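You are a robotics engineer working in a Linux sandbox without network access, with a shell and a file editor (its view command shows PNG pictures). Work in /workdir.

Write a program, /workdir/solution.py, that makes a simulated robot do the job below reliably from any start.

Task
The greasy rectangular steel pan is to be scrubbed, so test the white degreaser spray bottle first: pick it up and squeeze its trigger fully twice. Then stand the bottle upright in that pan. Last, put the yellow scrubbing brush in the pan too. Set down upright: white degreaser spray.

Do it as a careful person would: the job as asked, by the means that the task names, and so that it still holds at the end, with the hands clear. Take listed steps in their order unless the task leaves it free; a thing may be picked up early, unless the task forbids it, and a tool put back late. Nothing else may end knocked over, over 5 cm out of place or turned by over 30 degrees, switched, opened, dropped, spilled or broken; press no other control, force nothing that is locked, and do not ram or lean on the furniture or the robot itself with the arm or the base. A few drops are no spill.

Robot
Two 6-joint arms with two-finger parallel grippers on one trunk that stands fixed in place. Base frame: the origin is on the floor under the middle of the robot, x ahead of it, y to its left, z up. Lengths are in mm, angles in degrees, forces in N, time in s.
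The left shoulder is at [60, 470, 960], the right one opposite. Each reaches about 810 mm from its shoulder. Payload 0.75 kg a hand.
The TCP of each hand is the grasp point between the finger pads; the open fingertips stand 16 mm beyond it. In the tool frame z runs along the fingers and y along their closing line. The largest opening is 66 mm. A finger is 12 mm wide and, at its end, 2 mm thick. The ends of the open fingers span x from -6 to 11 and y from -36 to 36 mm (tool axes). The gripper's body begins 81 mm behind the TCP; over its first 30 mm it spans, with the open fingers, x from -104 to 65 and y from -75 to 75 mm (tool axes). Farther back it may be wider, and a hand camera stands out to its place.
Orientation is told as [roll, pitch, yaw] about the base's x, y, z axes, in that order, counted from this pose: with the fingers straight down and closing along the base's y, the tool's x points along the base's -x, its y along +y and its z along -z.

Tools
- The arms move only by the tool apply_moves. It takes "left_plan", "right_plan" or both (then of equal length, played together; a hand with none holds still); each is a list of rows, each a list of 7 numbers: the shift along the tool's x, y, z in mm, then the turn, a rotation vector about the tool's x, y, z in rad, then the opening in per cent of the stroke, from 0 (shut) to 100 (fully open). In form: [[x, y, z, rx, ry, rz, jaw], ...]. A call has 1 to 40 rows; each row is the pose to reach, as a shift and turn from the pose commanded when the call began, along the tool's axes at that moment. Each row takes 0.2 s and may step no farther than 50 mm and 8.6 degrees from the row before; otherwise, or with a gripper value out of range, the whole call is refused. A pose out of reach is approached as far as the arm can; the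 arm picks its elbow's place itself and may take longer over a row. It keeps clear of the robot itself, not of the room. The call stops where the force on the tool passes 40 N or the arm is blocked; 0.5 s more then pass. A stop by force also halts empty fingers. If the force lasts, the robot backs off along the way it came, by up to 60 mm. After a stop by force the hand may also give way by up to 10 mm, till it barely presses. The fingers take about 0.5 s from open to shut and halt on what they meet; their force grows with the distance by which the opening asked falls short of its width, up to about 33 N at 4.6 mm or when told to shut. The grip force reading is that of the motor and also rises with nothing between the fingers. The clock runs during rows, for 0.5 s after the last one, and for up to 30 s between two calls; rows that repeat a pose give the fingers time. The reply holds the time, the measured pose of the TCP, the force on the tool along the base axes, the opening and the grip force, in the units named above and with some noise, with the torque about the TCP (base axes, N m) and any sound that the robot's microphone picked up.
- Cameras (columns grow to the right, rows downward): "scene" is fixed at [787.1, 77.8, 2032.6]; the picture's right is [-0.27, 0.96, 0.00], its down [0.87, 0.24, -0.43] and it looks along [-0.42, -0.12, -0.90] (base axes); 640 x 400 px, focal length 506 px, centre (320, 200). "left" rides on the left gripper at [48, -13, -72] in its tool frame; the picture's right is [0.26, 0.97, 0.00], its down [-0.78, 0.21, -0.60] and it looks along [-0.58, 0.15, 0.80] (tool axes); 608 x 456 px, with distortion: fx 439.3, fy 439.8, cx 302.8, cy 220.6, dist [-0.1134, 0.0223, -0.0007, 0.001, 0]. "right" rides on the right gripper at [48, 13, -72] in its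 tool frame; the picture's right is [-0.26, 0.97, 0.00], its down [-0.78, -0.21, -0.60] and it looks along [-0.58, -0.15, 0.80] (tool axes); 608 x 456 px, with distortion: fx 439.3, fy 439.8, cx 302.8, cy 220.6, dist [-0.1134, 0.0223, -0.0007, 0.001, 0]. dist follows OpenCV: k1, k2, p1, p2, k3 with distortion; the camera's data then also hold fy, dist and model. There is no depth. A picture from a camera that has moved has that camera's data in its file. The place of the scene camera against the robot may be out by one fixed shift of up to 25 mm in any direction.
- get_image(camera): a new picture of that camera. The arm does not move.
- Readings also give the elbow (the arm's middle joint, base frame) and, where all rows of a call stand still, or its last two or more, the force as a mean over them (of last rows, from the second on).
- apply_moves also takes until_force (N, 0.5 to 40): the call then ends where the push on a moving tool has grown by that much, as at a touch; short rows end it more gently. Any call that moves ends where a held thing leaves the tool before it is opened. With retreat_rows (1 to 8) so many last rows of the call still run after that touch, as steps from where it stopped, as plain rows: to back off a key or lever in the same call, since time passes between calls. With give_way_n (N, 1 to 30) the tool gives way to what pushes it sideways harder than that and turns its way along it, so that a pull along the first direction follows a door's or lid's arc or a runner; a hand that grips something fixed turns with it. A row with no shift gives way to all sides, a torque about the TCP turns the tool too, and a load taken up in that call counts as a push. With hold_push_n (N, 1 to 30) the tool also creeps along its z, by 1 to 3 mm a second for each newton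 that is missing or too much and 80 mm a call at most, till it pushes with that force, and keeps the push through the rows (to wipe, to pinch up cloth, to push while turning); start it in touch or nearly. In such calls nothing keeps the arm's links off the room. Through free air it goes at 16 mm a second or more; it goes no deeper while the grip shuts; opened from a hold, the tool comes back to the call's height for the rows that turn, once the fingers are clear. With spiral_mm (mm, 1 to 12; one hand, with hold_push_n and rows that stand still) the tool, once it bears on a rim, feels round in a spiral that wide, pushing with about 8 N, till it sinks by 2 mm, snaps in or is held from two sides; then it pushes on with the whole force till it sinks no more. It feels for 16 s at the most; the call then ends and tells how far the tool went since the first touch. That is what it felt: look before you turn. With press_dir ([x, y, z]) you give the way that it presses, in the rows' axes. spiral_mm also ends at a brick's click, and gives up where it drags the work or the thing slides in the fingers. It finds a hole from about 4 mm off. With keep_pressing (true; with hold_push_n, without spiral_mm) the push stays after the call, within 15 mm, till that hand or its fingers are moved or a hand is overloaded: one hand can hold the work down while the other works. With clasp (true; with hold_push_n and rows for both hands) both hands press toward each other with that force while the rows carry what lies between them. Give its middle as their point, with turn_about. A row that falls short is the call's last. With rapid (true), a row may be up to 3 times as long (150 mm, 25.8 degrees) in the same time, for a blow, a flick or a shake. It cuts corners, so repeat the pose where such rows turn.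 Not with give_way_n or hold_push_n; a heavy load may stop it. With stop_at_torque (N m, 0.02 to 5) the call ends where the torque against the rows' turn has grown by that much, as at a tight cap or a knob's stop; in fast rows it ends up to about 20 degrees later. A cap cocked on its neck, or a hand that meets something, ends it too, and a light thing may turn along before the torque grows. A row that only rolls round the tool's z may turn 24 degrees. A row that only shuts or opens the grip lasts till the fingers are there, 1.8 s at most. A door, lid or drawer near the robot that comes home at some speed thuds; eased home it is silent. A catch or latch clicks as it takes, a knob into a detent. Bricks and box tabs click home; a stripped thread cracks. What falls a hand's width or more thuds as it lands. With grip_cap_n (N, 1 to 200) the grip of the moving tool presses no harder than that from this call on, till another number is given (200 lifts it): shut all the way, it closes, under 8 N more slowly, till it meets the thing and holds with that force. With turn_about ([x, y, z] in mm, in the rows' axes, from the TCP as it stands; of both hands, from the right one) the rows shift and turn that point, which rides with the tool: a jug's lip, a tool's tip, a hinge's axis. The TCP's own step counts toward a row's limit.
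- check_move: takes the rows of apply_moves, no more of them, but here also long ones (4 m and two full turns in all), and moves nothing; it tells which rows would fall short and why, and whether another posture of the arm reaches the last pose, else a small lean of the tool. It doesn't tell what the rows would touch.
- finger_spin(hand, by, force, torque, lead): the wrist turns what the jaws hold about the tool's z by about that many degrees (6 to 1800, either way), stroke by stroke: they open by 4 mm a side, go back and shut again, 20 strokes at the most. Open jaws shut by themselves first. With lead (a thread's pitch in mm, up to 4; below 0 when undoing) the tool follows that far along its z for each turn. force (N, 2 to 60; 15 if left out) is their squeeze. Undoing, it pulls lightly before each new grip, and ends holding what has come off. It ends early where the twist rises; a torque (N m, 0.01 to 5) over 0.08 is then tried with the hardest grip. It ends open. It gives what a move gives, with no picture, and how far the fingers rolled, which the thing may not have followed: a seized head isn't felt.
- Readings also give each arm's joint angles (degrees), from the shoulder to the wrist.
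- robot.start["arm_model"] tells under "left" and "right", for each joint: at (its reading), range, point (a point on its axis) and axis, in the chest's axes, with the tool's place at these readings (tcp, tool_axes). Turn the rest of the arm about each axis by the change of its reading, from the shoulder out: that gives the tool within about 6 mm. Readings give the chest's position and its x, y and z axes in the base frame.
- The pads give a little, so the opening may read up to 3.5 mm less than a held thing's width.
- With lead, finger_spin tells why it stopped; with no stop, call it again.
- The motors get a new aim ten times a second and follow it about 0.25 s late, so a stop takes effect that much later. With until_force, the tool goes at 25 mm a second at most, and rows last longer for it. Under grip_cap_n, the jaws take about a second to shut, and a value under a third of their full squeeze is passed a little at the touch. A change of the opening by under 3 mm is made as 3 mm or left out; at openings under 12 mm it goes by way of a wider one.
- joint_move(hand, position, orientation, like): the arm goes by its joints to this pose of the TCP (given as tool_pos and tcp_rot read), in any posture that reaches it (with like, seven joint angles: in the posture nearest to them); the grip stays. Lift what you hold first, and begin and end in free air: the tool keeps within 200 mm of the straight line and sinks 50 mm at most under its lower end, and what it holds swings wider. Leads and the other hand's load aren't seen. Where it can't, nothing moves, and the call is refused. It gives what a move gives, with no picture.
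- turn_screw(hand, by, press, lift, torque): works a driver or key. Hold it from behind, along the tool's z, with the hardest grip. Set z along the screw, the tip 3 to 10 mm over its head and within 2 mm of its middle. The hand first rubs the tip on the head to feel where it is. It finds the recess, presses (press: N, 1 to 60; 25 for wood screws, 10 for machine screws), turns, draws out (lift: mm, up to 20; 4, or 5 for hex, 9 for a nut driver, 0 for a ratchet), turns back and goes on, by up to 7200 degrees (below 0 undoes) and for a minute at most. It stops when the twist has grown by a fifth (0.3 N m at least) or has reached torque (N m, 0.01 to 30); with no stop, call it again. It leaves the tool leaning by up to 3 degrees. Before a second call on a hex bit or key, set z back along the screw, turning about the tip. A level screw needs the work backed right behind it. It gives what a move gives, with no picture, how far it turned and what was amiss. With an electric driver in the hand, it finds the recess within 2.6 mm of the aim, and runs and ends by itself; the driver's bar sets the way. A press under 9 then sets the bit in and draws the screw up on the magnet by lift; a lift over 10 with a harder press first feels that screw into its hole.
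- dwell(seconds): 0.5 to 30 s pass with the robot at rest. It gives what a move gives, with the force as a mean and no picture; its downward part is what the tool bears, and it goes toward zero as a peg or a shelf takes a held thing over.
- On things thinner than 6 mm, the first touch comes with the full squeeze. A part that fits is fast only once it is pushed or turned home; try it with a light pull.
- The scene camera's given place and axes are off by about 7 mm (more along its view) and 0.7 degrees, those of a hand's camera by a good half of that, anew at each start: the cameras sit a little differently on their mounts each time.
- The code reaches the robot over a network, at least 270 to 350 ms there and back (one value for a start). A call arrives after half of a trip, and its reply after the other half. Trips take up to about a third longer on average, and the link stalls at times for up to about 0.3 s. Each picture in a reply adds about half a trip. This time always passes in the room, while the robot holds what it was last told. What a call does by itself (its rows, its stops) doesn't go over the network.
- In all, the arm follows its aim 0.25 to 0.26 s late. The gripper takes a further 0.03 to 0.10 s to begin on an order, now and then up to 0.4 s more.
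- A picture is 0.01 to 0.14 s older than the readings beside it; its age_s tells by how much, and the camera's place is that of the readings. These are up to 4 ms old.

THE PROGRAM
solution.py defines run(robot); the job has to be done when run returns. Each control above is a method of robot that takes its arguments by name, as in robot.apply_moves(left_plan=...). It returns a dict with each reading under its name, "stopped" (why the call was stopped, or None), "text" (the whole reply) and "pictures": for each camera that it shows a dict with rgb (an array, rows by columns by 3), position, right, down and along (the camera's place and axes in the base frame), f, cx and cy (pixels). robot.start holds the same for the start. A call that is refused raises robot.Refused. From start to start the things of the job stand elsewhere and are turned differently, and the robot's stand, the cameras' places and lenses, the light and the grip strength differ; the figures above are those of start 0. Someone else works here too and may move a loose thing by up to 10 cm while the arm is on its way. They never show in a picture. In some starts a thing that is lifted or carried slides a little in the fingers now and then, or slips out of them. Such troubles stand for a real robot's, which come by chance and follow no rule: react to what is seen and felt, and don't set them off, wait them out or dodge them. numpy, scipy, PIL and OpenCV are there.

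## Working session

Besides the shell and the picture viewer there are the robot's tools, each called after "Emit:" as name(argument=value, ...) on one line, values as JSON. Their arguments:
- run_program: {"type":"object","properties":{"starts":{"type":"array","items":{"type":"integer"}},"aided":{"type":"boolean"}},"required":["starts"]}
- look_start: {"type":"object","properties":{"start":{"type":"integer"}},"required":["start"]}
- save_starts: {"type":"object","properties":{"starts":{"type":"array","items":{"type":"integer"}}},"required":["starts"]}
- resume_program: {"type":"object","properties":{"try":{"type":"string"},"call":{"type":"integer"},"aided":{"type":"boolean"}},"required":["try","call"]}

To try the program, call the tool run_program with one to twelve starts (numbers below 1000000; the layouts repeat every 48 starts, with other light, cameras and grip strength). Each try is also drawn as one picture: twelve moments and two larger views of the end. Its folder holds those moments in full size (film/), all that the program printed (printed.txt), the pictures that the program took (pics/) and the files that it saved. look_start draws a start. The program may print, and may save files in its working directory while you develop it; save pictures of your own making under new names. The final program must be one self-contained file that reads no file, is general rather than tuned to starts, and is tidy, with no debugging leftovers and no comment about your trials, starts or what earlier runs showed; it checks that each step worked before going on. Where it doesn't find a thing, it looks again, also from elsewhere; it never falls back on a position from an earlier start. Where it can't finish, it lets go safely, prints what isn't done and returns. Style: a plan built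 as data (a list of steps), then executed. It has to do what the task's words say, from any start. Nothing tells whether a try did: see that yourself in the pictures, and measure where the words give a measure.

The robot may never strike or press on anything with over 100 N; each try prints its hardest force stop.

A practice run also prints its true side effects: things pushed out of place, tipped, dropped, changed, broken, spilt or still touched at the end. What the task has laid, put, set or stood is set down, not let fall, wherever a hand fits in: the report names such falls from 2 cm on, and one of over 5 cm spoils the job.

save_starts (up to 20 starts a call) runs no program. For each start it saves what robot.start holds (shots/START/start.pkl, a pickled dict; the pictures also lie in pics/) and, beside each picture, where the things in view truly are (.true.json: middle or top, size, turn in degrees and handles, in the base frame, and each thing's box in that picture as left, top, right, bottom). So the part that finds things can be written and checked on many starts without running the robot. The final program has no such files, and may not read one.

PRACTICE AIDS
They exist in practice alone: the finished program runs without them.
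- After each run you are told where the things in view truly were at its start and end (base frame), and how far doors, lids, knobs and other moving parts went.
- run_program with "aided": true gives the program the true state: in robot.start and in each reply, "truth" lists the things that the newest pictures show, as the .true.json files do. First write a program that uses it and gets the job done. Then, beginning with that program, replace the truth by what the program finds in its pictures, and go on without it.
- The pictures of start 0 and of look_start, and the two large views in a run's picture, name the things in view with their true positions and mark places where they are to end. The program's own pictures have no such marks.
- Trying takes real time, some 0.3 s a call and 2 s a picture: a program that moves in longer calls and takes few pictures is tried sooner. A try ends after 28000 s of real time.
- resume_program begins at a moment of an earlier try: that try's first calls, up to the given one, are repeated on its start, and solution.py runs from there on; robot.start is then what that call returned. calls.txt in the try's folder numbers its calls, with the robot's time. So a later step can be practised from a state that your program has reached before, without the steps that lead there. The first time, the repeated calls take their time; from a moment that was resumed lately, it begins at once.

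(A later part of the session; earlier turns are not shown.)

```bash
cd /workdir/dev; cat src/d_vision.py
```

```text
# ---------------------------------------------------------------- vision
# A thing is found by laying its shape's outline over the edges of a picture: a search over
# places and turns first, then a least-squares fit of the pose.

DIRECTIONS = 16
LIKELY, SURE = 0.45, 0.56       # scores of a fit in a hand camera's picture


@dataclass
class Sighting:
    pose: np.ndarray
    score: float        # how well the outline lies on edges, 0 to 1
    seen: float         # share of the outline that is in view
    colour: float       # how well the inside has the thing's colour, 0 to 1

    @property
    def worth(self):
        return self.seen * self.score + (1 - self.seen) * 0.5 + 0.3 * (self.colour - 1)

    def beats(self, score):
        """Whether it scores higher than this; more is asked of an outline of which little is in view."""
        return self.seen > 0.15 and self.score > score + max(0.3 - self.seen, 0)


def sample(image, pixels):
    grid = np.asarray(pixels, np.float32).reshape(len(pixels), -1, 2)
    values = cv2.remap(image, grid, None, cv2.INTER_LINEAR, borderMode=cv2.BORDER_CONSTANT)
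    return values.reshape(np.shape(pixels)[:-1] + image.shape[2:])


class View:
    """A picture, freed of distortion and colour cast, with its camera."""

    def __init__(self, picture, camera=None):
        rgb = np.asarray(picture["rgb"], np.float32)
        self.f, self.centre = picture["f"], np.array([picture["cx"], picture["cy"]], float)
        self.camera = self.camera_of(picture) if camera is None else camera
        self.open = np.ones(rgb.shape[:2], np.float32)
        if picture.get("dist") is not None:
            lens = np.array([[self.f, 0, self.centre[0]], [0, picture.get("fy", self.f), self.centre[1]], [0, 0, 1]])
            self.centre = self.centre + 20
            ideal = np.array([[self.f, 0, self.centre[0]], [0, self.f, self.centre[1]], [0, 0, 1]])
            maps = cv2.initUndistortRectifyMap(lens, np.asarray(picture["dist"], float), None, ideal,
                                               (rgb.shape[1] + 40, rgb.shape[0] + 40), cv2.CV_32FC1)
            rgb = cv2.remap(rgb, *maps, cv2.INTER_LINEAR, borderMode=cv2.BORDER_REPLICATE)
            self.open = cv2.remap(self.open, *maps, cv2.INTER_NEAREST)
        self.open = cv2.erode(self.open, np.ones((5, 5)), borderValue=0)
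        some = rgb[::4, ::4].reshape(-1, 3)
        brightest = np.maximum(np.percentile(some, 99, axis=0), 205)
        self.glare = cv2.erode((cv2.blur(rgb, (2, 2)) > brightest - 7).all(2).astype(np.float32), np.ones((3, 3)))
        high, low = some.max(1), some.min(1)
        grey = some[(high > 70) & (high < 245) & (high - low < 0.33 * high)]
        if len(grey) > 200:
            rgb = rgb / np.median(grey / grey.mean(1, keepdims=True), axis=0).astype(np.float32)
        self.rgb = rgb
        self.channels = {}

    @staticmethod
    def camera_of(picture):
        axes = np.stack([picture[name] for name in ("right", "down", "along")], axis=1)
        return pose_of(picture["position"], Rotation.from_matrix(axes).as_matrix())

    def project(self, points):
        local = apply(inverse(self.camera), points)
        return self.centre + self.f * local[..., :2] / np.maximum(local[..., 2:], 1.0)

    def ray(self, pixel):
        return self.camera[:3, :3] @ np.append((pixel - self.centre) / self.f, 1.0)

    def at_height(self, pixel, z):
        ray = self.ray(pixel)
        return self.camera[:3, 3] + ray * (z - self.camera[2, 3]) / ray[2]

    def hulls(self, parts, pose):
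        """For each part in front of the camera: the corners on its outline, and their pixels."""
        to_camera = inverse(self.camera) @ pose
        for part in parts:
            local = apply(to_camera, part)
            ahead = local[:, 2] > 0.3 * np.hypot(local[:, 0], local[:, 1]) + 5
            if ahead.sum() >= 3:
                pixels = self.centre + self.f * local[ahead, :2] / local[ahead, 2:]
                order = cv2.convexHull(pixels.astype(np.float32), returnPoints=False)[:, 0]
                if len(order) >= 3:
                    yield part[ahead][order], pixels[order]

    def hide(self, parts, pose, margin):
        """Leaves what lies behind these parts out of all fits."""
        for _, pixels in self.hulls(parts, pose):
            corners = np.round(pixels).astype(np.int32)
            cv2.fillConvexPoly(self.open, corners, 0.0)
            cv2.polylines(self.open, [corners], True, 0.0, 2 * margin)

    def telling(self, look):
        """Where an edge of such a thing would show: a white one's doesn't in glare."""
        return self.open * (1 - self.glare) if look.colour == "white" else self.open

    def outline(self, parts, pose, count):
        """About `count` points on the outline: in the thing's frame, as pixels, and their normals."""
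        hulls = list(self.hulls(parts, pose))
        if not hulls:
            return np.zeros((0, 3)), np.zeros((0, 2)), np.zeros((0, 2))
        sides = [np.roll(pixels, -1, axis=0) - pixels for _, pixels in hulls]
        corners, starts = (np.concatenate(x) for x in zip(*hulls))
        ends = np.concatenate([np.roll(c, -1, axis=0) for c, _ in hulls])
        first = np.cumsum([0] + [len(s) for s in sides[:-1]])
        sides = np.concatenate(sides)
        normals = unit(sides[:, ::-1] * (1, -1))
        away = np.linalg.norm(starts + sides / 2 - self.centre, axis=1) / self.f
        lengths = np.linalg.norm(sides, axis=1) * (away < 2) + 1e-6
        reached = np.cumsum(lengths)
        count = int(count * (2 if len(hulls) > 1 else 1))
        marks = (np.arange(count) + 0.5) * reached[-1] / count
        side = np.searchsorted(reached, marks)
        share = 1 - ((reached[side] - marks) / lengths[side])[:, None]
        points = corners[side] + share * (ends[side] - corners[side])
        pixels = self.project(apply(pose, points))
        beyond = (pixels + 1.5 * normals[side]) @ normals.T - (starts * normals).sum(1)
        free = (np.maximum.reduceat(beyond, first, axis=1) > 0).all(1)
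        return points[free], pixels[free], normals[side][free]

    def channel(self, colour):
        """The gradient of a measure that is high inside such a thing, and its colour's likeness."""
        if colour not in self.channels:
            red, green, blue = cv2.split(cv2.GaussianBlur(self.rgb, (0, 0), 0.8))
            high, low = np.maximum(np.maximum(red, green), blue), np.minimum(np.minimum(red, green), blue)
            if colour == "white":
                measure = (low + (red + green + blue) / 3) / 8
                likeness = np.clip((low - 50) / 70, 0, 1) * np.clip(2.2 - 8 * (high - low) / (high + 1), 0, 1)
            elif colour == "yellow":
                likeness = (np.minimum(red, green) - blue - 1.2 * np.maximum(abs(red - green) - 0.2 * high, 0)
                            - 2 * np.maximum(green - red, 0)) / (high + 25)
                measure, likeness = 30 * np.clip(likeness, 0.05, 0.4), np.clip(5 * likeness - 0.5, 0, 1)
            elif colour == "brown":
                measure = -14 * np.log(blue + 25)
                likeness = np.clip(8 * (np.minimum(green, red) - blue) / (high + 10), 0, 1) * (red > 1.05 * green)
            else:
                measure, likeness = -14 * np.log(high + 25), np.clip((130 - high) / 50, 0, 1)
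            gradient = np.dstack([cv2.Sobel(measure, cv2.CV_32F, *order) / 8 for order in ((1, 0), (0, 1))])
            ramp = (cv2.GaussianBlur(gradient, (0, 0), 3) * gradient).sum(2) / ((gradient ** 2).sum(2) + 1e-6)
            gradient *= np.clip(1.25 * (1 - ramp), 0, 1)[..., None]
            self.channels[colour] = gradient, cv2.blur(likeness.astype(np.float32), (3, 3))
        return self.channels[colour]

    @staticmethod
    def edge_worth(gradient, normals, reverse):
        """Strength and likeness (0 to 1) of an outline with these normals, given the gradients."""
        inward = -(gradient[..., 0] * normals[..., 0] + gradient[..., 1] * normals[..., 1])
        aligned = (inward ** 2 / (gradient[..., 0] ** 2 + gradient[..., 1] ** 2 + 0.02)) ** 2
        worth = aligned * np.where(inward > 0, np.float32(1), np.float32(reverse))
        return np.abs(inward) * worth, np.tanh(np.abs(inward) / 0.7) * worth

    def search(self, look, poses, reach, stride, unseen=0.25):
        """Slides each pose's outline by up to `reach` pixels; gives (worth, pose, shift), best first.

        What is out of view counts as much as `unseen`."""
        gradient, likeness = self.channel(look.colour)
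        steps = int(reach // stride)
        rim = 2 * steps + 2
        maps, telling = [], self.telling(look)
        for angle in np.arange(DIRECTIONS) * 2 * np.pi / DIRECTIONS:
            worth = self.edge_worth(gradient, np.float32([np.cos(angle), np.sin(angle)]), look.reverse)[1]
            worth = cv2.dilate(cv2.blur(worth, (2, 2)), np.ones((stride + 1, stride + 1)))
            maps.append(np.where(telling > 0, cv2.blur(worth, (stride + 1, stride + 1)), unseen))
        maps.append(np.where(self.open > 0, likeness, 0.7))
        maps = [np.pad(m[::stride, ::stride], rim, constant_values=unseen if i < DIRECTIONS else 0.7)
                for i, m in enumerate(maps)]
        limit = np.array(maps[0].shape[::-1]) - steps - 1

        def slide(pixels, layers):
            total = np.zeros((2 * steps + 1, 2 * steps + 1), np.float32)
            for (u, v), layer in zip(np.clip(np.round(pixels / stride).astype(int) + rim, steps, limit), layers):
                total += maps[layer][v - steps:v + steps + 1, u - steps:u + steps + 1]
            return total / len(pixels)

        found = []
        for pose in poses:
            _, pixels, normals = self.outline(look.parts, pose, 110)
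            if len(pixels):
                layers = np.round(np.arctan2(normals[:, 1], normals[:, 0]) * DIRECTIONS / (2 * np.pi)).astype(int)
                total = slide(pixels, layers % DIRECTIONS)
                total += 0.3 * slide(self.project(apply(pose, look.inside)), itertools.repeat(DIRECTIONS))
                v, u = np.unravel_index(total.argmax(), total.shape)
                found.append((total[v, u], pose, (np.array([u, v]) - steps) * stride))
        return sorted(found, key=lambda f: -f[0])

    def fit(self, look, pose, slack, reaches=(8, 5, 3, 3)):
        """Draws the pose onto the nearest edges. slack: expected error along and about x, y, z."""
        gradient, likeness = self.channel(look.colour)
        spread = np.concatenate([slack[:3], np.radians(slack[3:])])
        moved, telling = np.zeros(6), self.telling(look)
        for reach in reaches:
            points, pixels, normals = self.outline(look.parts, pose, 260)
            shown = sample(telling, pixels) > 0.99 if len(pixels) else np.zeros(0, bool)
            if shown.sum() < 12:
                return Sighting(pose, 0.0, 0.0, 0.0)
            points, pixels, normals = apply(pose, points[shown]), pixels[shown], normals[shown]
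            offsets = np.linspace(-reach, reach, 4 * reach + 1)
            across = sample(gradient, pixels[:, None] + offsets[:, None] * normals[:, None])
            strength, worth = self.edge_worth(across, normals[:, None], look.reverse)
            peak = np.zeros(strength.shape, bool)
            peak[:, 1:-1] = (strength[:, 1:-1] >= strength[:, :-2]) & (strength[:, 1:-1] > strength[:, 2:])
            best = (peak * worth * strength ** 0.3 * np.exp(-(offsets / reach) ** 2)).argmax(1)
            rows = np.arange(len(best))
            gaps, trust = offsets[best], (worth * peak)[rows, best]
            middle = apply(pose, look.middle)
            nudges = [np.broadcast_to(e, points.shape) for e in np.eye(3)]
            nudges += [np.cross(e, points - middle) for e in np.eye(3)]
            slopes = np.stack([((self.project(points + 1e-3 * n) - pixels) * normals).sum(1) / 1e-3
                               for n in nudges], axis=1)
            step = np.zeros(6)
            for width in np.linspace(0.6 * reach, 0.25 * reach, 5):
                weights = 0.1 * trust / (1 + ((gaps - slopes @ step) / width) ** 2) ** 2
                step = np.linalg.solve(slopes.T @ (weights[:, None] * slopes) + np.diag(spread ** -2.0),
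                                       slopes.T @ (weights * gaps) - moved / spread ** 2)
            moved += step
            pose = shifted(turned(pose, turn_matrix(step[3:]), middle), step[:3])
        near = np.abs(offsets - (slopes @ step)[:, None]) <= 1.3
        inside = self.project(apply(pose, look.inside))
        clear = sample(self.open, inside) > 0.99
        colour = sample(likeness, inside[clear]).mean() if clear.any() else 0.7
        return Sighting(pose, float((worth * near * peak).max(1).mean()), float(shown.mean()), float(colour))


def slid_on_level(view, look, pose, shift):
    """The pose moved on its level so that it shows `shift` pixels away."""
    middle = apply(pose, look.middle)
    return shifted(pose, view.at_height(view.project(middle) + shift, middle[2]) - middle)


def best_of(sightings):
    return max(sightings, key=lambda s: s.worth, default=None)


def surest(sightings):
    return max(filter(None, sightings), key=lambda s: (s.beats(LIKELY), s.worth), default=None)


def likely(sighting):
    return sighting if sighting and sighting.beats(LIKELY) else None


WORK_AREA = np.array([[200.0, -600.0], [800.0, 500.0]])
# Slacks for View.fit
ON_LEVEL, CLOSE_BY, IN_HAND = np.array([[30, 30, 25, 0.3, 0.3, 20], [15, 15, 15, 4, 4, 15], [3, 3, 3, 2, 2, 2]])


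def colour_patches(view, look, z, least_area):
    """Middles, on the level z, of the larger patches of a thing's colour in the work area."""
    mask = cv2.morphologyEx((view.channel(look.colour)[1] > 0.5).astype(np.uint8), cv2.MORPH_OPEN, np.ones((3, 3)))
    _, _, stats, middles = cv2.connectedComponentsWithStats(mask)
    scale = (view.camera[2, 3] - z) / view.f
    places = [view.at_height(middle, z) for middle, stat in zip(middles[1:], stats[1:])
              if stat[cv2.CC_STAT_AREA] * scale ** 2 > least_area]
    return [p for p in places if (p[:2] > WORK_AREA[0]).all() and (p[:2] < WORK_AREA[1]).all()]


def likeliest(view, look, poses, reach, stride, count):
    """The best few results of a search, as poses, with only a few at one place."""
    kept = []
    for _, pose, shift in view.search(look, poses, reach, stride):
        pose = slid_on_level(view, look, pose, shift)
        if len(kept) < count and sum(1 + (angle_between(pose, k) < 25) for k in kept if distance(pose, k) < 40) < 3:
            kept.append(pose)
    return kept


def find_among(view, look, poses, reach, count):
    """The best fit near one of some poses, after a coarse and a fine search."""
    rough = likeliest(view, look, poses, reach, 2, count)
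    poses = [shifted(pose @ standing(0, 0, 0, yaw), up * UP) for pose in rough for yaw in range(-8, 9, 4)
             for up in ((-20, 0, 20) if look is PAN else (0,))]
    return best_of(view.fit(look, pose, ON_LEVEL, (4, 3, 3)) for pose in likeliest(view, look, poses, 14, 1, 8))


def area_cells(size):
    return [(x, y) for x in np.arange(WORK_AREA[0, 0] + size / 2, WORK_AREA[1, 0], size)
            for y in np.arange(WORK_AREA[0, 1] + size / 2, WORK_AREA[1, 1], size)]


def find_pan(view):
    poses = [standing(x, y, COUNTER, yaw) for x, y in area_cells(200) for yaw in range(0, 180, 8)]
    return find_among(view, PAN, poses, 56, 4)


def find_brush(view):
    poses = [standing(x, y, COUNTER, yaw) for x, y, _ in colour_patches(view, BRUSH, COUNTER + 55, 1200)
             for yaw in range(0, 360, 10)]
    return find_among(view, BRUSH, poses, 24, 8)


def find_bottle(view):
    cells = [standing(x, y, COUNTER, 0) for x, y in area_cells(100)]
    promising = [cell for _, cell, _ in view.search(PLAIN_BOTTLE, cells, 28, 2)[:16]]
    poses = [cell @ standing(0, 0, 0, yaw) for cell in promising for yaw in range(0, 360, 15)]
    return find_among(view, BOTTLE, poses, 28, 40)


def find_near(view, look, expected, yaws, slack):
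    """Looks in a hand camera's picture for a thing within about `slack` mm of where it is expected."""
    middle = apply(expected, look.middle)
    sight, span = unit(middle - view.camera[:3, 3]), np.linalg.norm(middle - view.camera[:3, 3])
    depths = np.linspace(-slack, slack, 2 * int(round(slack / span / 0.07)) + 1) if slack > 0.035 * span else [0]
    asides, reach = ((-0.7, 0, 0.7), 0.45 * slack) if slack > 0.15 * span else ((0,), slack)
    poses = [shifted(turned(expected @ standing(0, 0, 0, yaw), turn_matrix(np.radians(tilt) * sight), middle),
                     depth * sight + aside * slack * view.camera[:3, 0])
             for yaw, depth, aside, tilt in itertools.product(yaws, depths, asides, (-4, 0, 4) if slack > 12 else (0,))]
    kept = []
    for _, pose, shift in view.search(look, poses, min(view.f * (reach / span + 0.09), 200), 4, 0.35):
        middle = apply(pose, look.middle)
        depth = apply(inverse(view.camera), middle)[2]
        pose = shifted(pose, view.camera[:3, 3] + depth * view.ray(view.project(middle) + shift) - middle)
        if len(kept) < 12 and sum(distance(pose, k) < slack / 3 and angle_between(pose, k) < 10 for k in kept) < 2:
            kept.append(pose)
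    return surest(view.fit(look, pose, CLOSE_BY, (12, 8, 5, 3, 3)) for pose in kept)


def find_about(view, look, expected, slack):
    """Like find_near, but it searches on, ever more widely and round its best find, until it is sure."""
    found = None
    for yaws, more in (((0,), 0), ((-33, -22, -11, 11, 22, 33), 0), ((-24, -12, 0, 12, 24), 15)):
        found = surest([found, find_near(view, look, expected, yaws, slack + more)])
        if found and (slack > 12 or not found.beats(SURE)):
            found = surest([found, find_near(view, look, found.pose, (-12, 0, 12), 14)])
        if found and found.beats(SURE):
            break
    return found


def find_from_afar(view, look):
    """Searches all of the work area that a hand's camera has in view."""
    cells = [standing(x, y, COUNTER, 0) for x, y in area_cells(200)]
    found = [find_near(view, look, cell, range(0, 360, 20), 80) for cell in cells
             if (np.abs(view.project(apply(cell, look.middle)) - view.centre) < view.centre + 40).all()]
    return best_of(s for s in found if s and s.seen > 0.6 and s.colour > 0.45 and abs(s.pose[2, 3] - COUNTER) < 50)


def trigger_pull(view, pose):
    """By how many degrees a close picture shows the trigger pulled, or None."""
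    rough = [s.pose for angle in (14, TRIGGER_STOP) if (s := find_about(view, bottle_look(angle), pose, 10))]
    found = {angle: surest(view.fit(bottle_look(angle), guess, CLOSE_BY, (8, 5, 3, 3)) for guess in rough)
             for angle in (10, 14, 16, 18, 20, TRIGGER_STOP)}
    scores = {angle: s.score + 0.02 * (angle == TRIGGER_STOP) for angle, s in found.items() if likely(s)}
    return max(scores, key=scores.get, default=None)


def pivoted_brush(view, tool, grip):
    """The pose of a held brush that has turned between the fingers, or None where it hasn't."""
    def fit(angle, sunk):
        pose = tool @ pose_of(axes=spin("y", angle)) @ inverse(shifted(grip, sunk * UP))
        return view.fit(BRUSH, pose, IN_HAND, (12, 8, 5, 3, 3))

    best = max((fit(angle, sunk) for angle in range(-35, 36, 5) for sunk in (0, 4, 8)), key=lambda s: s.score)
    return best.pose if best.score > max(LIKELY, fit(0, 0).score + 0.3) else None


def collar_slope(view, pose):
    """How steeply a hand's camera looks up at the dark underside of the held bottle's collar, or None."""
    camera = apply(inverse(pose), view.camera[:3, 3])
    toward = unit(camera * (1, 1, 0))
    angles = np.radians(heading(toward) + np.arange(-72, 73, 8))
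    shifts = np.array(list(itertools.product(np.arange(-15.0, 29), range(-4, 5, 2), np.arange(-50.0, 10))))
    shifts = shifts @ np.array([toward, np.cross(UP, toward), UP])
    grey = np.log(cv2.GaussianBlur(view.rgb.mean(2), (0, 0), 1.2) + 10)

    def shade(radius, z):
        arc = np.stack([radius * np.cos(angles), radius * np.sin(angles), np.full(len(angles), z)], axis=1)
        return sample(grey, view.project(apply(pose, arc + shifts[:, None])))

    underside, side = shade(COLLAR_RADIUS - 0.8, COLLAR), shade(COLLAR_RADIUS, COLLAR + 1.5)
    neck = np.maximum(shade(COLLAR_RADIUS, COLLAR - 7), shade(COLLAR_RADIUS, COLLAR - 10))
    worth = np.tanh((side - underside) / 0.4).mean(1) + np.tanh((neck - underside)[:, 6:-6] / 0.4).mean(1)
    sight = COLLAR_RADIUS * toward + COLLAR * UP + shifts[worth.argmax()] - camera
    return -sight[2] / (sight @ toward) if worth.max() > 1.1 else None
```

```bash
cd /workdir/dev; cat src/f_robot.py src/c_shapes.py; cat t_col2.py
```

```text
# ---------------------------------------------------------------- robot

# A soft joint hangs below its aim by SAG times the weight on it, and trails the aim in the sense
# of its last motion by STICK plus STICK_BY_WEIGHT times that weight. Moves aim ahead by as much.
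MASSES = np.array([0.3, 0.5, 0.5])      # at the elbow, the wrist and the tool, kg
LOAD = {None: 0.0, "brush": 0.05, "bottle": 0.45}
SAG = np.array([0, 2.5, 1.1, 3.0, 3.0, 0])
STICK = np.array([0.12, 0.35, 0.4, 0.2, 0.25, 0.2])
STICK_BY_WEIGHT = np.array([0, 1.2, 0.2, 0, 0, 0])
EMPTY_OPENING = 12.0
SWING = np.array([32, 25, 32, 60, 50, 60])      # the most that each joint turns in one joint_move


class Arm:
    def __init__(self, rig, hand):
        self.rig, self.hand = rig, hand
        self.jaw = 100.0
        self.held, self.grip = None, None       # what it holds, and the tool's pose in that thing's frame
        self.fresh = None                       # the grip and the collar's slope before the bottle could slide
        self.way_out = []                       # the poses that take the hand back out from a thing
        self.goal, self.shunned = None, []      # the pose that it last set out for, and those that ended badly
        self.sense = np.zeros(6)                # how each joint moved last, -1 to 1
        self.lead = self.lag(self.posture)      # how far the joints' aims are ahead of them
        self.mount = None                       # the camera's pose in the tool's frame

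    def reading(self, name):
        return self.rig.readings[f"{self.hand}_{name}"]

    @property
    def pose(self):
        turn = Rotation.from_euler("xyz", self.reading("tcp_rot"), degrees=True).as_matrix()
        return pose_of(self.reading("tool_pos"), turn @ FINGERS_DOWN)

    @property
    def posture(self):
        joints = np.delete(self.reading("joint angles"), 2)
        exact = nearest_posture(self.hand, self.pose, joints)
        return exact if exact is not None and np.abs(exact - joints).max() < 3 else joints

    @property
    def lean(self):
        return int(np.ceil(self.posture[1]))

    @property
    def opening(self):
        return self.reading("opening")

    @property
    def load_pose(self):
        return self.pose @ inverse(self.grip)

    @property
    def load_height(self):
        return apply(self.load_pose, CLOUD[self.held])[:, 2].min()

    @property
    def cloud(self):
        """Points of the hand and of what it holds, in the tool's frame."""
        if self.held is None:
            return HAND_CLOUD
        return np.concatenate([HAND_CLOUD, apply(inverse(self.grip), CLOUD[self.held])])

    def lag(self, posture):
        def energy(joints):
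            tool, elbow, wrist = forward(self.hand, joints)
            return (MASSES @ (elbow[2], wrist[2], tool[2, 3]) + LOAD[self.held] * tool[2, 3]) / 1000

        level = energy(posture)
        weight = np.array([energy(posture + nudge) - level for nudge in np.degrees(1e-3) * np.eye(6)]) / 1e-3
        return SAG * weight + self.sense * (STICK + STICK_BY_WEIGHT * np.abs(weight))

    def aim_for(self, posture, coming_from):
        """The pose to command so that the arm comes to rest in this posture."""
        self.sense = np.clip(self.sense + (posture - coming_from) / 0.15, -1, 1)
        if self.held == "bottle" and posture[1] < coming_from[1] + 1e-3 and overload(self.hand, posture) > 0:
            self.sense[1] = 0
        self.lead = self.lag(posture)
        return forward(self.hand, posture + self.lead)[0]

    def follow(self, path, pace):
        """Plays a path of postures smoothly, at up to `pace` mm a row."""
        path = np.array(path)
        places = np.array([forward(self.hand, posture)[0][:3, 3] for posture in path])
        effort = np.maximum(np.linalg.norm(np.diff(places, axis=0), axis=1) / pace,
                            np.abs(np.diff(path, axis=0)).max(1) / min(0.4 * pace, 5))
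        effort = np.concatenate([[0], np.cumsum(effort + 1e-6)])
        share = np.linspace(0, 1, int(1.3 * effort[-1]) + 3)
        marks = effort[-1] * (share - 0.3 * np.sin(2 * np.pi * share) / (2 * np.pi))
        steps = np.stack([np.interp(marks, effort, joint) for joint in path.T], axis=1)
        aims = [forward(self.hand, steps[0] + self.lead)[0]]
        early = path[0] - (path[min(2, len(path) - 1)] - path[0])
        for posture, before in zip(steps, [early, *steps]):
            aim, last = self.aim_for(posture, before), aims[-1]
            parts = int(max(distance(last, aim) / 30, angle_between(last, aim) / 7.5)) + 1
            aims += [blend(last, aim, (k + 1) / parts) for k in range(parts)]
        aims.append(aims[-1])
        for first in range(0, len(aims) - 1, 40):
            moves = [inverse(aims[first]) @ aim for aim in aims[first + 1:first + 41]]
            rows = [[*move[:3, 3].tolist(), *turn_vector(move[:3, :3]).tolist(), self.jaw] for move in moves]
            if "out of reach" in self.rig.call("apply_moves", **{f"{self.hand}_plan": rows})["text"]:
                if distance(self.pose, forward(self.hand, path[-1])[0]) < 12:
                    return
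                self.sense = np.zeros(6)
                self.lead = self.lag(self.posture)
                raise Setback(f"the {self.hand} arm fell short of its way")

    def path_through(self, goals, start=None):
        """The postures that take the tool straight from pose to pose, or None."""
        path = [self.posture if start is None else start]
        for goal in goals:
            leg = line_path(self.hand, path[-1], goal)
            if leg and self.held == "bottle":
                leg = eased(self.hand, leg)
            if leg is None:
                return None
            path += leg[1:]
        return path

    def move(self, *goals, pace=20.0):
        """Takes the tool straight from pose to pose; gives the pose where it is to come to rest."""
        path = self.path_through(goals)
        if path is None:
            raise Setback(f"a pose is out of the {self.hand} arm's reach")
        self.follow(path, pace)
        return forward(self.hand, path[-1])[0]

    def settle(self, goal, within, pace=20.0):
        """Moves to a pose, and again while the joints' friction leaves the tool too far from it."""
        for _ in range(3):
            if distance(self.move(goal, pace=pace), self.pose) <= within:
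                break

    def swing(self, goal):
        """Goes by the joints to a posture, in steps too short for the robot to choose another way."""
        start = self.posture
        for posture in np.linspace(start, goal, int((np.abs(goal - start) / SWING).max()) + 2)[1:]:
            sense, lead = self.sense, self.lead
            aim = self.aim_for(posture, self.posture)
            with warnings.catch_warnings(action="ignore"):
                angles = Rotation.from_matrix(aim[:3, :3] @ FINGERS_DOWN).as_euler("xyz", degrees=True)
            try:
                self.rig.call("joint_move", hand=self.hand, position=aim[:3, 3].tolist(),
                              orientation=angles.tolist(), like=np.insert(posture, 2, 0).tolist())
            except Refusal:
                self.sense, self.lead = sense, lead
                self.follow(joint_path(self.posture, posture), 20)

    def set_jaw(self, opening, rows=2):
        """Opens or shuts the fingers (opening in mm) and gives the reply."""
        self.jaw = float(np.clip(100 * opening / FULL_OPENING, 0, 100))
        return self.rig.call("apply_moves", **{f"{self.hand}_plan": [[0, 0, 0, 0, 0, 0, self.jaw]] * rows})

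    def calibrate(self, picture):
        """Finds how the camera really sits from where the open fingers show in its picture."""
        view = View(picture, inverse(self.pose) @ View.camera_of(picture))
        axes = view.camera[:3, :3]
        _, pose, shift = view.search(FINGERS, [pose_of(d * axes[:, 2]) for d in range(-12, 13, 4)], 40, 2)[0]
        guess = shifted(pose, axes[:, :2] @ shift * 100 / view.f)
        fingers = view.fit(FINGERS, guess, np.array([8, 8, 8, 0.3, 0.3, 0.3]), (12, 8, 8, 5, 3, 3))
        self.mount = inverse(fingers.pose) @ view.camera
        return fingers.score

    def look(self):
        picture = self.rig.picture(self.hand)
        view = View(picture, self.pose @ self.mount)
        view.hide(finger_parts(self.opening), self.pose, 8)
        return view


class Rig:
    """The robot with its newest readings."""

    def __init__(self, robot):
        self.robot, self.readings = robot, dict(robot.start)
        self.arms = {hand: Arm(self, hand) for hand in SIDE}

    def call(self, name, **arguments):
        try:
            reply = getattr(self.robot, name)(**arguments)
        except self.robot.Refused as refusal:
            raise Refusal(f"a move was refused: {refusal}") from None
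        self.readings.update(reply)
        for hand, arm in self.arms.items():
            if reply.get("stopped") and (f"{hand}_plan" in arguments or arguments.get("hand") == hand):
                arm.lead = np.zeros(6)      # a stop sets the aim back to where the arm is
        for arm in self.arms.values():
            if arm.held and arm.opening < EMPTY_OPENING:
                lost, arm.held = arm.held, None
                raise Setback(f"the {lost} slipped out of the {arm.hand} hand")
        if reply.get("stopped"):
            raise Setback(f"a move was stopped: {reply['stopped']}")
        return reply

    def picture(self, camera):
        return self.call("get_image", camera=camera)["pictures"][camera]

    def other(self, arm):
        return self.arms[OTHER[arm.hand]]

    def holding(self, name):
        return next((arm for arm in self.arms.values() if arm.held == name), None)


# ---------------------------------------------------------------- shapes
# A shape is a list of convex parts, each given by its corner points. A thing's origin is
# the middle of its foot; x runs toward the bottle's nozzle or along the brush or the pan.

COUNTER = 855.0
BOTTLE_RADIUS, BOTTLE_HEIGHT = 42.0, 310.0
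COLLAR, COLLAR_RADIUS = 252.5, 16.4
PAN_HEIGHT, PAN_FLOOR = 100.0, 4.0
PAN_OUTSIDE, PAN_MOUTH, PAN_BOTTOM = np.array([[162.5, 132.5], [147.5, 117.5], [135.0, 105.0]])
BRUSH_HEIGHT = 84.0


def lathe(*rings):
    angles = np.linspace(0, 2 * np.pi, 28, endpoint=False)
    return np.array([(r * np.cos(a), r * np.sin(a), z) for z, r in rings for a in angles])


def plate(half_width, *corners):
    """An x-z polygon, thickened along y."""
    return np.array([(x, y, z) for x, z in corners for y in (-half_width, half_width)], float)


def slab(heights, *corners):
    """An x-y polygon, mirrored in y and thickened along z."""
    return np.array([(x, s * y, z) for x, y in corners for s in (-1, 1) for z in heights], float)


def tube(half_width, half_depth, *path):
    """An oval tube along an x-z path, as one part for each stretch."""
    path = np.array(path, float)
    across = unit(np.gradient(path, axis=0))[:, ::-1] * (-1, 1)
    angles = np.linspace(0, 2 * np.pi, 12, endpoint=False)
    rings = [[(x + half_depth * np.cos(a) * u, half_width * np.sin(a), z + half_depth * np.cos(a) * v)
              for a in angles] for (x, z), (u, v) in zip(path, across)]
    return [np.array(a + b) for a, b in zip(rings, rings[1:])]


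def rounded_rectangle(half, radius, z):
    angles = np.radians([0, 22.5, 45, 67.5, 90])
    return np.array([(sx * (half[0] - radius + radius * np.cos(a)),
                      sy * (half[1] - radius + radius * np.sin(a)), z)
                     for sx in (-1, 1) for sy in (-1, 1) for a in angles])


BOTTLE_BODY = [
    lathe((0, 39), (4, 42), (50, 42), (95, 42), (138, 42), (146, 41.5), (152, 38.8), (191, 20)),
    lathe((191, 20), (215, 16.1)),
    lathe((215, 16.1), (236.6, 19.1), (240.6, 18.5), (252.5, 12.6)),
    lathe((252.5, 16.4), (272, 16.4)),
]
TRIGGER_PIVOT, TRIGGER_STOP = np.array([33.5, 0, 293]), 22
TRIGGER = [
    plate(5.3, (27, 289), (36.1, 288.4), (42.2, 264.5), (34.2, 262.5)),
    plate(5.3, (42.2, 264.5), (34.2, 262.5), (50.7, 237.1), (55.2, 239.6)),
]
BOTTLE_HEAD = [
    plate(10.2, (-13.3, 272), (11.8, 272), (15.8, 292), (-20.1, 288.5)),
    plate(10.4, (-34.8, 291), (-19, 287.7), (41.6, 294.7), (41, 307), (39, 310), (-22.5, 308.4),
          (-28.8, 305.7), (-32.5, 299.3)),
    plate(7.2, (41, 295.7), (54.7, 295.7), (54.7, 308.8), (41, 308.8)),
]
BRUSH_PARTS = [
    slab((25.5, 32.5), (-81, 16), (-74, 24), (0, 29.2), (41.6, 31.6), (57, 26.8), (74.5, 12.5), (82, 4)),
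    *tube(13.7, 8.5, (-61.5, 32), (-66.5, 58), (-62, 68.5), (-51, 75.5), (0, 75.5), (36.5, 75), (48, 67.6),
          (53, 56.5), (59, 32)),
]


@dataclass(frozen=True, eq=False)
class Look:
    """How a thing shows in a picture."""
    parts: list
    colour: str         # its entry in View.channel
    reverse: float      # worth of an edge whose contrast runs the wrong way
    middle: tuple       # the point that it is turned about in a fit
    inside: list        # points that show its colour


def bottle_look(pulled):
    trigger = [TRIGGER_PIVOT + (part - TRIGGER_PIVOT) @ spin("y", pulled).T for part in TRIGGER]
    return Look(BOTTLE_BODY + BOTTLE_HEAD + trigger, "white", 0.7, (0, 0, 240),
                [(0, 0, z) for z in (30, 70, 150, 180, 210, 240, 300)])


BOTTLE = bottle_look(0)
PLAIN_BOTTLE = Look(BOTTLE_BODY, "white", 0.5, (0, 0, 130), BOTTLE.inside)
BRUSH = Look(BRUSH_PARTS, "yellow", 0.0, (0, 0, 60),
             [(x, 0, z) for x in (-45, -15, 15, 45) for z in (35, 75)])
PAN = Look([rounded_rectangle(PAN_MOUTH, 22, PAN_HEIGHT)], "brown", 0.0, (0, 0, PAN_HEIGHT),
           [(x, y, PAN_HEIGHT) for x in (-100, -35, 35, 100) for y in (-70, 0, 70)])


def finger_parts(opening):
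    """Both fingers in the tool's frame."""
    sections = ((16.6, -2.3, 7.7, 0, 1.6), (-45, -22.6, 21, 5.3, 26))
    return [np.array([(x, side * (opening / 2 + y), z) for z, low, high, inner, outer in sections
                      for x in (low, high) for y in (inner, outer)]) for side in (-1, 1)]


FULL_OPENING = 66.0
FINGERS = Look(finger_parts(FULL_OPENING), "black", 0.0, (0, 0, 16), [(0, -37, 8), (0, 37, 8)])


from t_col import *
import sys
NECK=Look(BOTTLE_BODY[:3],"white",0.7,(0,0,215),BOTTLE.inside)
def ranged(r,h,g,verbose=False):
    P=tcp(r,h)@inverse(g); v=View(picture(r),tcp(r,h)@r['mount'][h])
    s,w,cam=collar(v,P); toward=unit(cam*(1,1,0)); axes=np.array([toward,np.cross(UP,toward),UP])
    sight=COLLAR_RADIUS*toward+COLLAR*UP+s@axes-cam
    out=[]
    for z in range(6,-61,-6):
        sh=cam+sight*(COLLAR+z-cam[2])/sight[2]-COLLAR_RADIUS*toward-COLLAR*UP
        f=v.fit(NECK,P@pose_of(sh),np.array([5,5,4,8,8,.3]),(24,16,12,8,5,3))
        out.append((f.score,z,f))
    return v,P,axes,out
if __name__=='__main__':
  S=pickle.load(open('collar.pkl','rb')); ims=[]
  want=eval(sys.argv[1])
  n=0
  for d,k,h,seq,first,g,r in S:
    n=0 if first else n+1
    if (d[:3]+'_'+d[9:],seq,n) not in want: continue
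    v,P,axes,out=ranged(r,h,g); best=max(out,key=lambda o:o[0])
    print(d,seq,n,'true dz %.0f'%(r['truth']['foot_top_z'][0]-P[2,3]),'best',axes@(inverse(P)@best[2].pose)[:3,3]*0+axes@(apply(inverse(P)@best[2].pose,(0,0,215))-(0,0,215)),np.array([o[0]*100 for o in out]))
    ims.append(draw(v,[(NECK.parts,best[2].pose)]))
  grid(ims[:12],4,S=0.55)
```

```bash
cd /workdir/dev; cat mk.sh; ./mk.sh final; python lint.py | grep -v shadows; wc -l ../solution.py; grep -n "open(\|pickle\|truth" ../solution.py; cp -r src src_047; cat harness.py; cat t_col.py
```

```text
#!/bin/bash
cd /workdir/dev; if [ "$1" = final ]; then cat src/*.py > ../solution.py; else cat src/*.py harness.py > ../solution.py; fi; python -c "import ast;ast.parse(open('/workdir/solution.py').read())"
unused in anywhere {'pose'}
once []
long [] lines 2228
2228 ../solution.py

# ======== dev harness ========
import pickle as _pk, time as _time, traceback as _tb, functools as _ft
np.set_printoptions(suppress=True,precision=1,linewidth=220)
_N={'pan':'steam pan','bottle':'white degreaser spray','brush':'scrubbing brush'}
class _D: truth={}; n=0; calls=0; job=None; trig=None; fresh=set()
def tilt_of(pose): return np.degrees(np.arccos(np.clip(pose[2, 2], -1, 1)))
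_print=print
def print(*a):
    with open('log.txt','a') as f: _print(*a,file=f)
    t=' '.join(map(str,a))
    if 'setback' in t or t.startswith(('END','Not done','Traceback')) or 'Error' in t: _print(t[:1500] if 'Error' in t else t[:110])
def _tp(t):
    if 'degreaser' in t['name']:
        return standing(*t['centre'][:2],t['foot_top_z'][0],t['yaw']+180)@pose_of((-6.5,0,0))
    return standing(*t['centre'][:2],t['foot_top_z'][0],t['yaw'])
def _ts(name):
    t=_D.truth.get(_N[name])
    if not t: return '?'
    P=_tp(t); s=f"true {P[:3,3]} yaw {yaw_of(P):.0f} tilt {t.get('tilt')}"
    if name!='pan' and _N['pan'] in _D.truth:
        L=inverse(_tp(_D.truth[_N['pan']]))@P
        if (abs(L[:2,3])<PAN_OUTSIDE).all(): s+=f" inpan {L[:3,3]}"
    return s
def _take(rep):
    tr=rep.get('truth')
    if tr:
        for t in (tr['things'] if isinstance(tr,dict) else tr): _D.truth[t['name']]=t
def _log(*a): print(f"   [{_D.calls} t{_D.job.rig.readings.get('time_s',0):.0f}]",*a)
_call=Rig.call
def _c(self,name,**k):
    real=self.robot
    class P:
        Refused=real.Refused
        def __getattr__(s,n):
            def f(**kk):
                
                try: rep=getattr(real,n)(**kk)
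                except real.Refused as e: _log("REFUSED",n,str(e)[:300],np.round(kk.get('like',0))); raise
                _D.calls+=1; _take(rep)
                with open('calls.pkl','ab') as fh: _pk.dump((_D.calls,n,kk,{a:b for a,b in rep.items() if a not in('pictures','truth','arm_model')},{h:(a.held,a.lead,a.sense) for h,a in self.arms.items()}),fh)
                extra=[l for l in rep["text"].split("\n") if l.strip() and not l.startswith(("left_","right_","chest","time","left joints","right joints","truth","pictures","taken","stops so far"))]
                if extra: _log("TEXT",n,[e[:160] for e in extra])
                return rep
            return f
    self.robot=P()
    try: return _call(self,name,**k)
    finally: self.robot=real
Rig.call=_c
_pic=Rig.picture
def _p(self,cam):
    p=_pic(self,cam); _D.n+=1; room=_D.job.room
    q=dict(p); q['rgb']=cv2.imencode('.png',np.asarray(p['rgb'],np.uint8))[1]
    _D.rec={"pic":q,"cam":cam,"call":_D.calls,"read":{k:v for k,v in self.readings.items() if k not in("pictures","arm_model")},"truth":dict(_D.truth),
      "mount":{h:a.mount for h,a in self.arms.items()},"held":{h:(a.held,a.grip) for h,a in self.arms.items()},"poses":dict(room.poses),"biases":dict(room.biases),"camera_error":room.camera_error,"fits":[]}
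    _D.recname=f"rec{_D.n:02d}_{cam}.pkl"; _save(); return p
def _save(): _pk.dump(_D.rec,open(_D.recname,'wb'))
Rig.picture=_p
_fn=find_near; _D.found=[]
def find_near(view,look,expected,*a,**k):
    s=_fn(view,look,expected,*a,**k); _D.found.append(s); return s
_sg=Room.sight
def _s(room,arm,name,expected,*a):
    _D.found=[]; p=_sg(room,arm,name,expected,*a); look=LOOK[name]
    _D.rec['fits'].append((name,expected,p,a)); _save()
    s=next((s for s in _D.found if s and s.pose is p),surest(_D.found))
    if s is None: _log(f"#{_D.n} {name} none")
    else:
        L=inverse(s.pose)@arm.pose
        _log(f"#{_D.n} {_D.rec['cam'][0]} {name} sc {s.score:.2f} seen {s.seen:.2f} col {s.colour:.2f} d",apply(s.pose,look.middle)-apply(expected,look.middle),f"dyaw {wrap(yaw_of(s.pose)-yaw_of(expected)):.0f} tilt {tilt_of(s.pose):.1f} tcp",L[:3,3])
    return p
Room.sight=_s
_tpull=trigger_pull
def trigger_pull(view,pose):
    _D.found=[]; a=_tpull(view,pose); _log('PULL',a,max([s.score for s in _D.found if s]+[0])); return a
def _wrap(cls,name,after,before=None):
    f=getattr(cls,name)
    def g(self,*a,**k):
        if before: before(self,*a,**k)
        r=f(self,*a,**k); after(self,r,*a,**k); return r
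    setattr(cls,name,g)
def _surv(room,r,*a,**k):
    out=[]
    for n in SOLID:
        t=_D.truth.get(_N[n])
        if n in room.poses: out.append(f"{n} {room.poses[n][:3,3].round()} {yaw_of(room.poses[n]):.0f}"+(f" err {(room.poses[n]-_tp(t))[:2,3]}" if t else ""))
        elif not room.rig.holding(n): out.append(n+" MISSING")
    _log(f"#{_D.n} survey",*out)
_wrap(Room,'survey',_surv)
_wrap(Room,'check_over_pan',lambda room,h,arm:_log("over pan",h and f"sc {h.score:.2f} seen {h.seen:.2f}","bias",room.bias(arm.hand),"believed",(inverse(room.poses['pan'])@room.scene_pose(arm.held))[:3,3],_ts(arm.held)))
def _peek(name):
    if AIDED_PEEK and _D.truth: _D.job.rig.picture('scene'); return _ts(name)
    return ''
_wrap(Skills,'pick',lambda sk,r,arm,name,grip:_log("picked",arm.hand,name,"open",arm.opening,"grip",arm.grip[:3,3],"bias",sk.room.bias(arm.hand),_peek(name)),lambda sk,arm,name,grip:_log("pick",arm.hand,name,f"bearing {heading(grip[:3,2]):.0f} dip {-np.degrees(np.arcsin(grip[2,2])):.0f}"))
_wrap(Skills,'touch_down',lambda sk,r,arm,goal:_log(f"touch {r:.1f} xy",(arm.pose-goal)[:2,3],"open",arm.opening,_peek(arm.held)))
_wrap(Skills,'carry',lambda sk,r,arm,goal:_log("carried to",arm.load_pose[:3,3],f"yaw {yaw_of(arm.load_pose):.0f} err {distance(arm.pose,goal):.1f} open",arm.opening,"q",arm.posture.round()))
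def _jaw(arm,r,opening,rows=2):
    if opening==0 and _D.job.rig.other(arm).held=='bottle':
        _log("SHUT",arm.opening,_peek('bottle'),"trigger",_D.truth.get('degreaser trigger',{}).get('now'))
_wrap(Arm,'set_jaw',_jaw)
def _ms(name):
    f=getattr(Skills,name)
    def g(arm):
        G=arm.grip; r=f(arm)
        if arm.grip is not G:
            _log('SLIDE',arm.held,'grip',arm.grip[:3,3],'turn',round(angle_between(G,arm.grip)),'open',arm.opening,_peek(arm.held)); _print('slide',arm.held,round((arm.grip-G)[2,3]),round(angle_between(G,arm.grip)))
        elif arm.held=='brush': _log('brushlook',_D.n)
        return r
    setattr(Skills,name,staticmethod(g))
_ms('measure_slide'); _ms('measure_pivot')
_wrap(Arm,'calibrate',lambda arm,r,p:r<0.7 and print("   calibrate",arm.hand,round(r,2)))
_wrap(Skills,'legs_to',lambda sk,r,arm,*a:len(r)>1 and _log("route",arm.hand,len(r),"legs"))
_rep=reported
@contextmanager
def reported(setbacks=None):
    with _rep(setbacks):
        try: yield
        except Setback: raise
        except Exception: print(_tb.format_exc()[-1200:]); raise
_ji=Job.__init__
def _i(self,robot): _D.job=self; _take(robot.start); _ji(self,robot)
Job.__init__=_i
_run=run
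def run(robot):
    try: _run(robot)
    except Exception: print(_tb.format_exc()[-1500:])
    print("END calls",_D.calls,"pics",_D.n,"t",_D.job.rig.readings.get('time_s'),"cpu",round(_time.process_time()))
AIDED_PEEK=True
from ld import *
np.set_printoptions(suppress=True,precision=0,linewidth=200)
def collar(view, pose):
    camera = apply(inverse(pose), view.camera[:3, 3])
    toward = unit(camera * (1, 1, 0))
    angles = np.radians(heading(toward) + np.arange(-72, 73, 8))
    raw = np.array(list(itertools.product(np.arange(-15.0, 29), range(-4, 5, 2), np.arange(-50.0, 10))))
    shifts = raw @ np.array([toward, np.cross(UP, toward), UP])
    grey = np.log(cv2.GaussianBlur(view.rgb.mean(2), (0, 0), 1.2) + 10)
    def shade(radius, z):
        arc = np.stack([radius * np.cos(angles), radius * np.sin(angles), np.full(len(angles), z)], axis=1)
        return sample(grey, view.project(apply(pose, arc + shifts[:, None])))
    underside, side = shade(COLLAR_RADIUS - 0.8, COLLAR), shade(COLLAR_RADIUS, COLLAR + 1.5)
    neck = np.maximum(shade(COLLAR_RADIUS, COLLAR - 7), shade(COLLAR_RADIUS, COLLAR - 10))
    worth = np.tanh((side - underside) / 0.4).mean(1) + np.tanh((neck - underside)[:, 6:-6] / 0.4).mean(1)
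    return raw[worth.argmax()],worth.max(),camera
if __name__=='__main__':
  last=None
  for d,k,h,seq,first,g,r in pickle.load(open('collar.pkl','rb')):
    if d[:3] not in ('036','042','043','044') and d!='046_start7018': continue
    v=view_of(r); s,w,cam=collar(v,tcp(r,h)@inverse(g))
    if first: print(f'\n{d[:3]}_{d[9:]}{h[0]}',end=' ')
    print(f"({s[0]:.0f},{s[2]:.0f}{'?' if w<1.1 else ''})",end='',flush=True)
```

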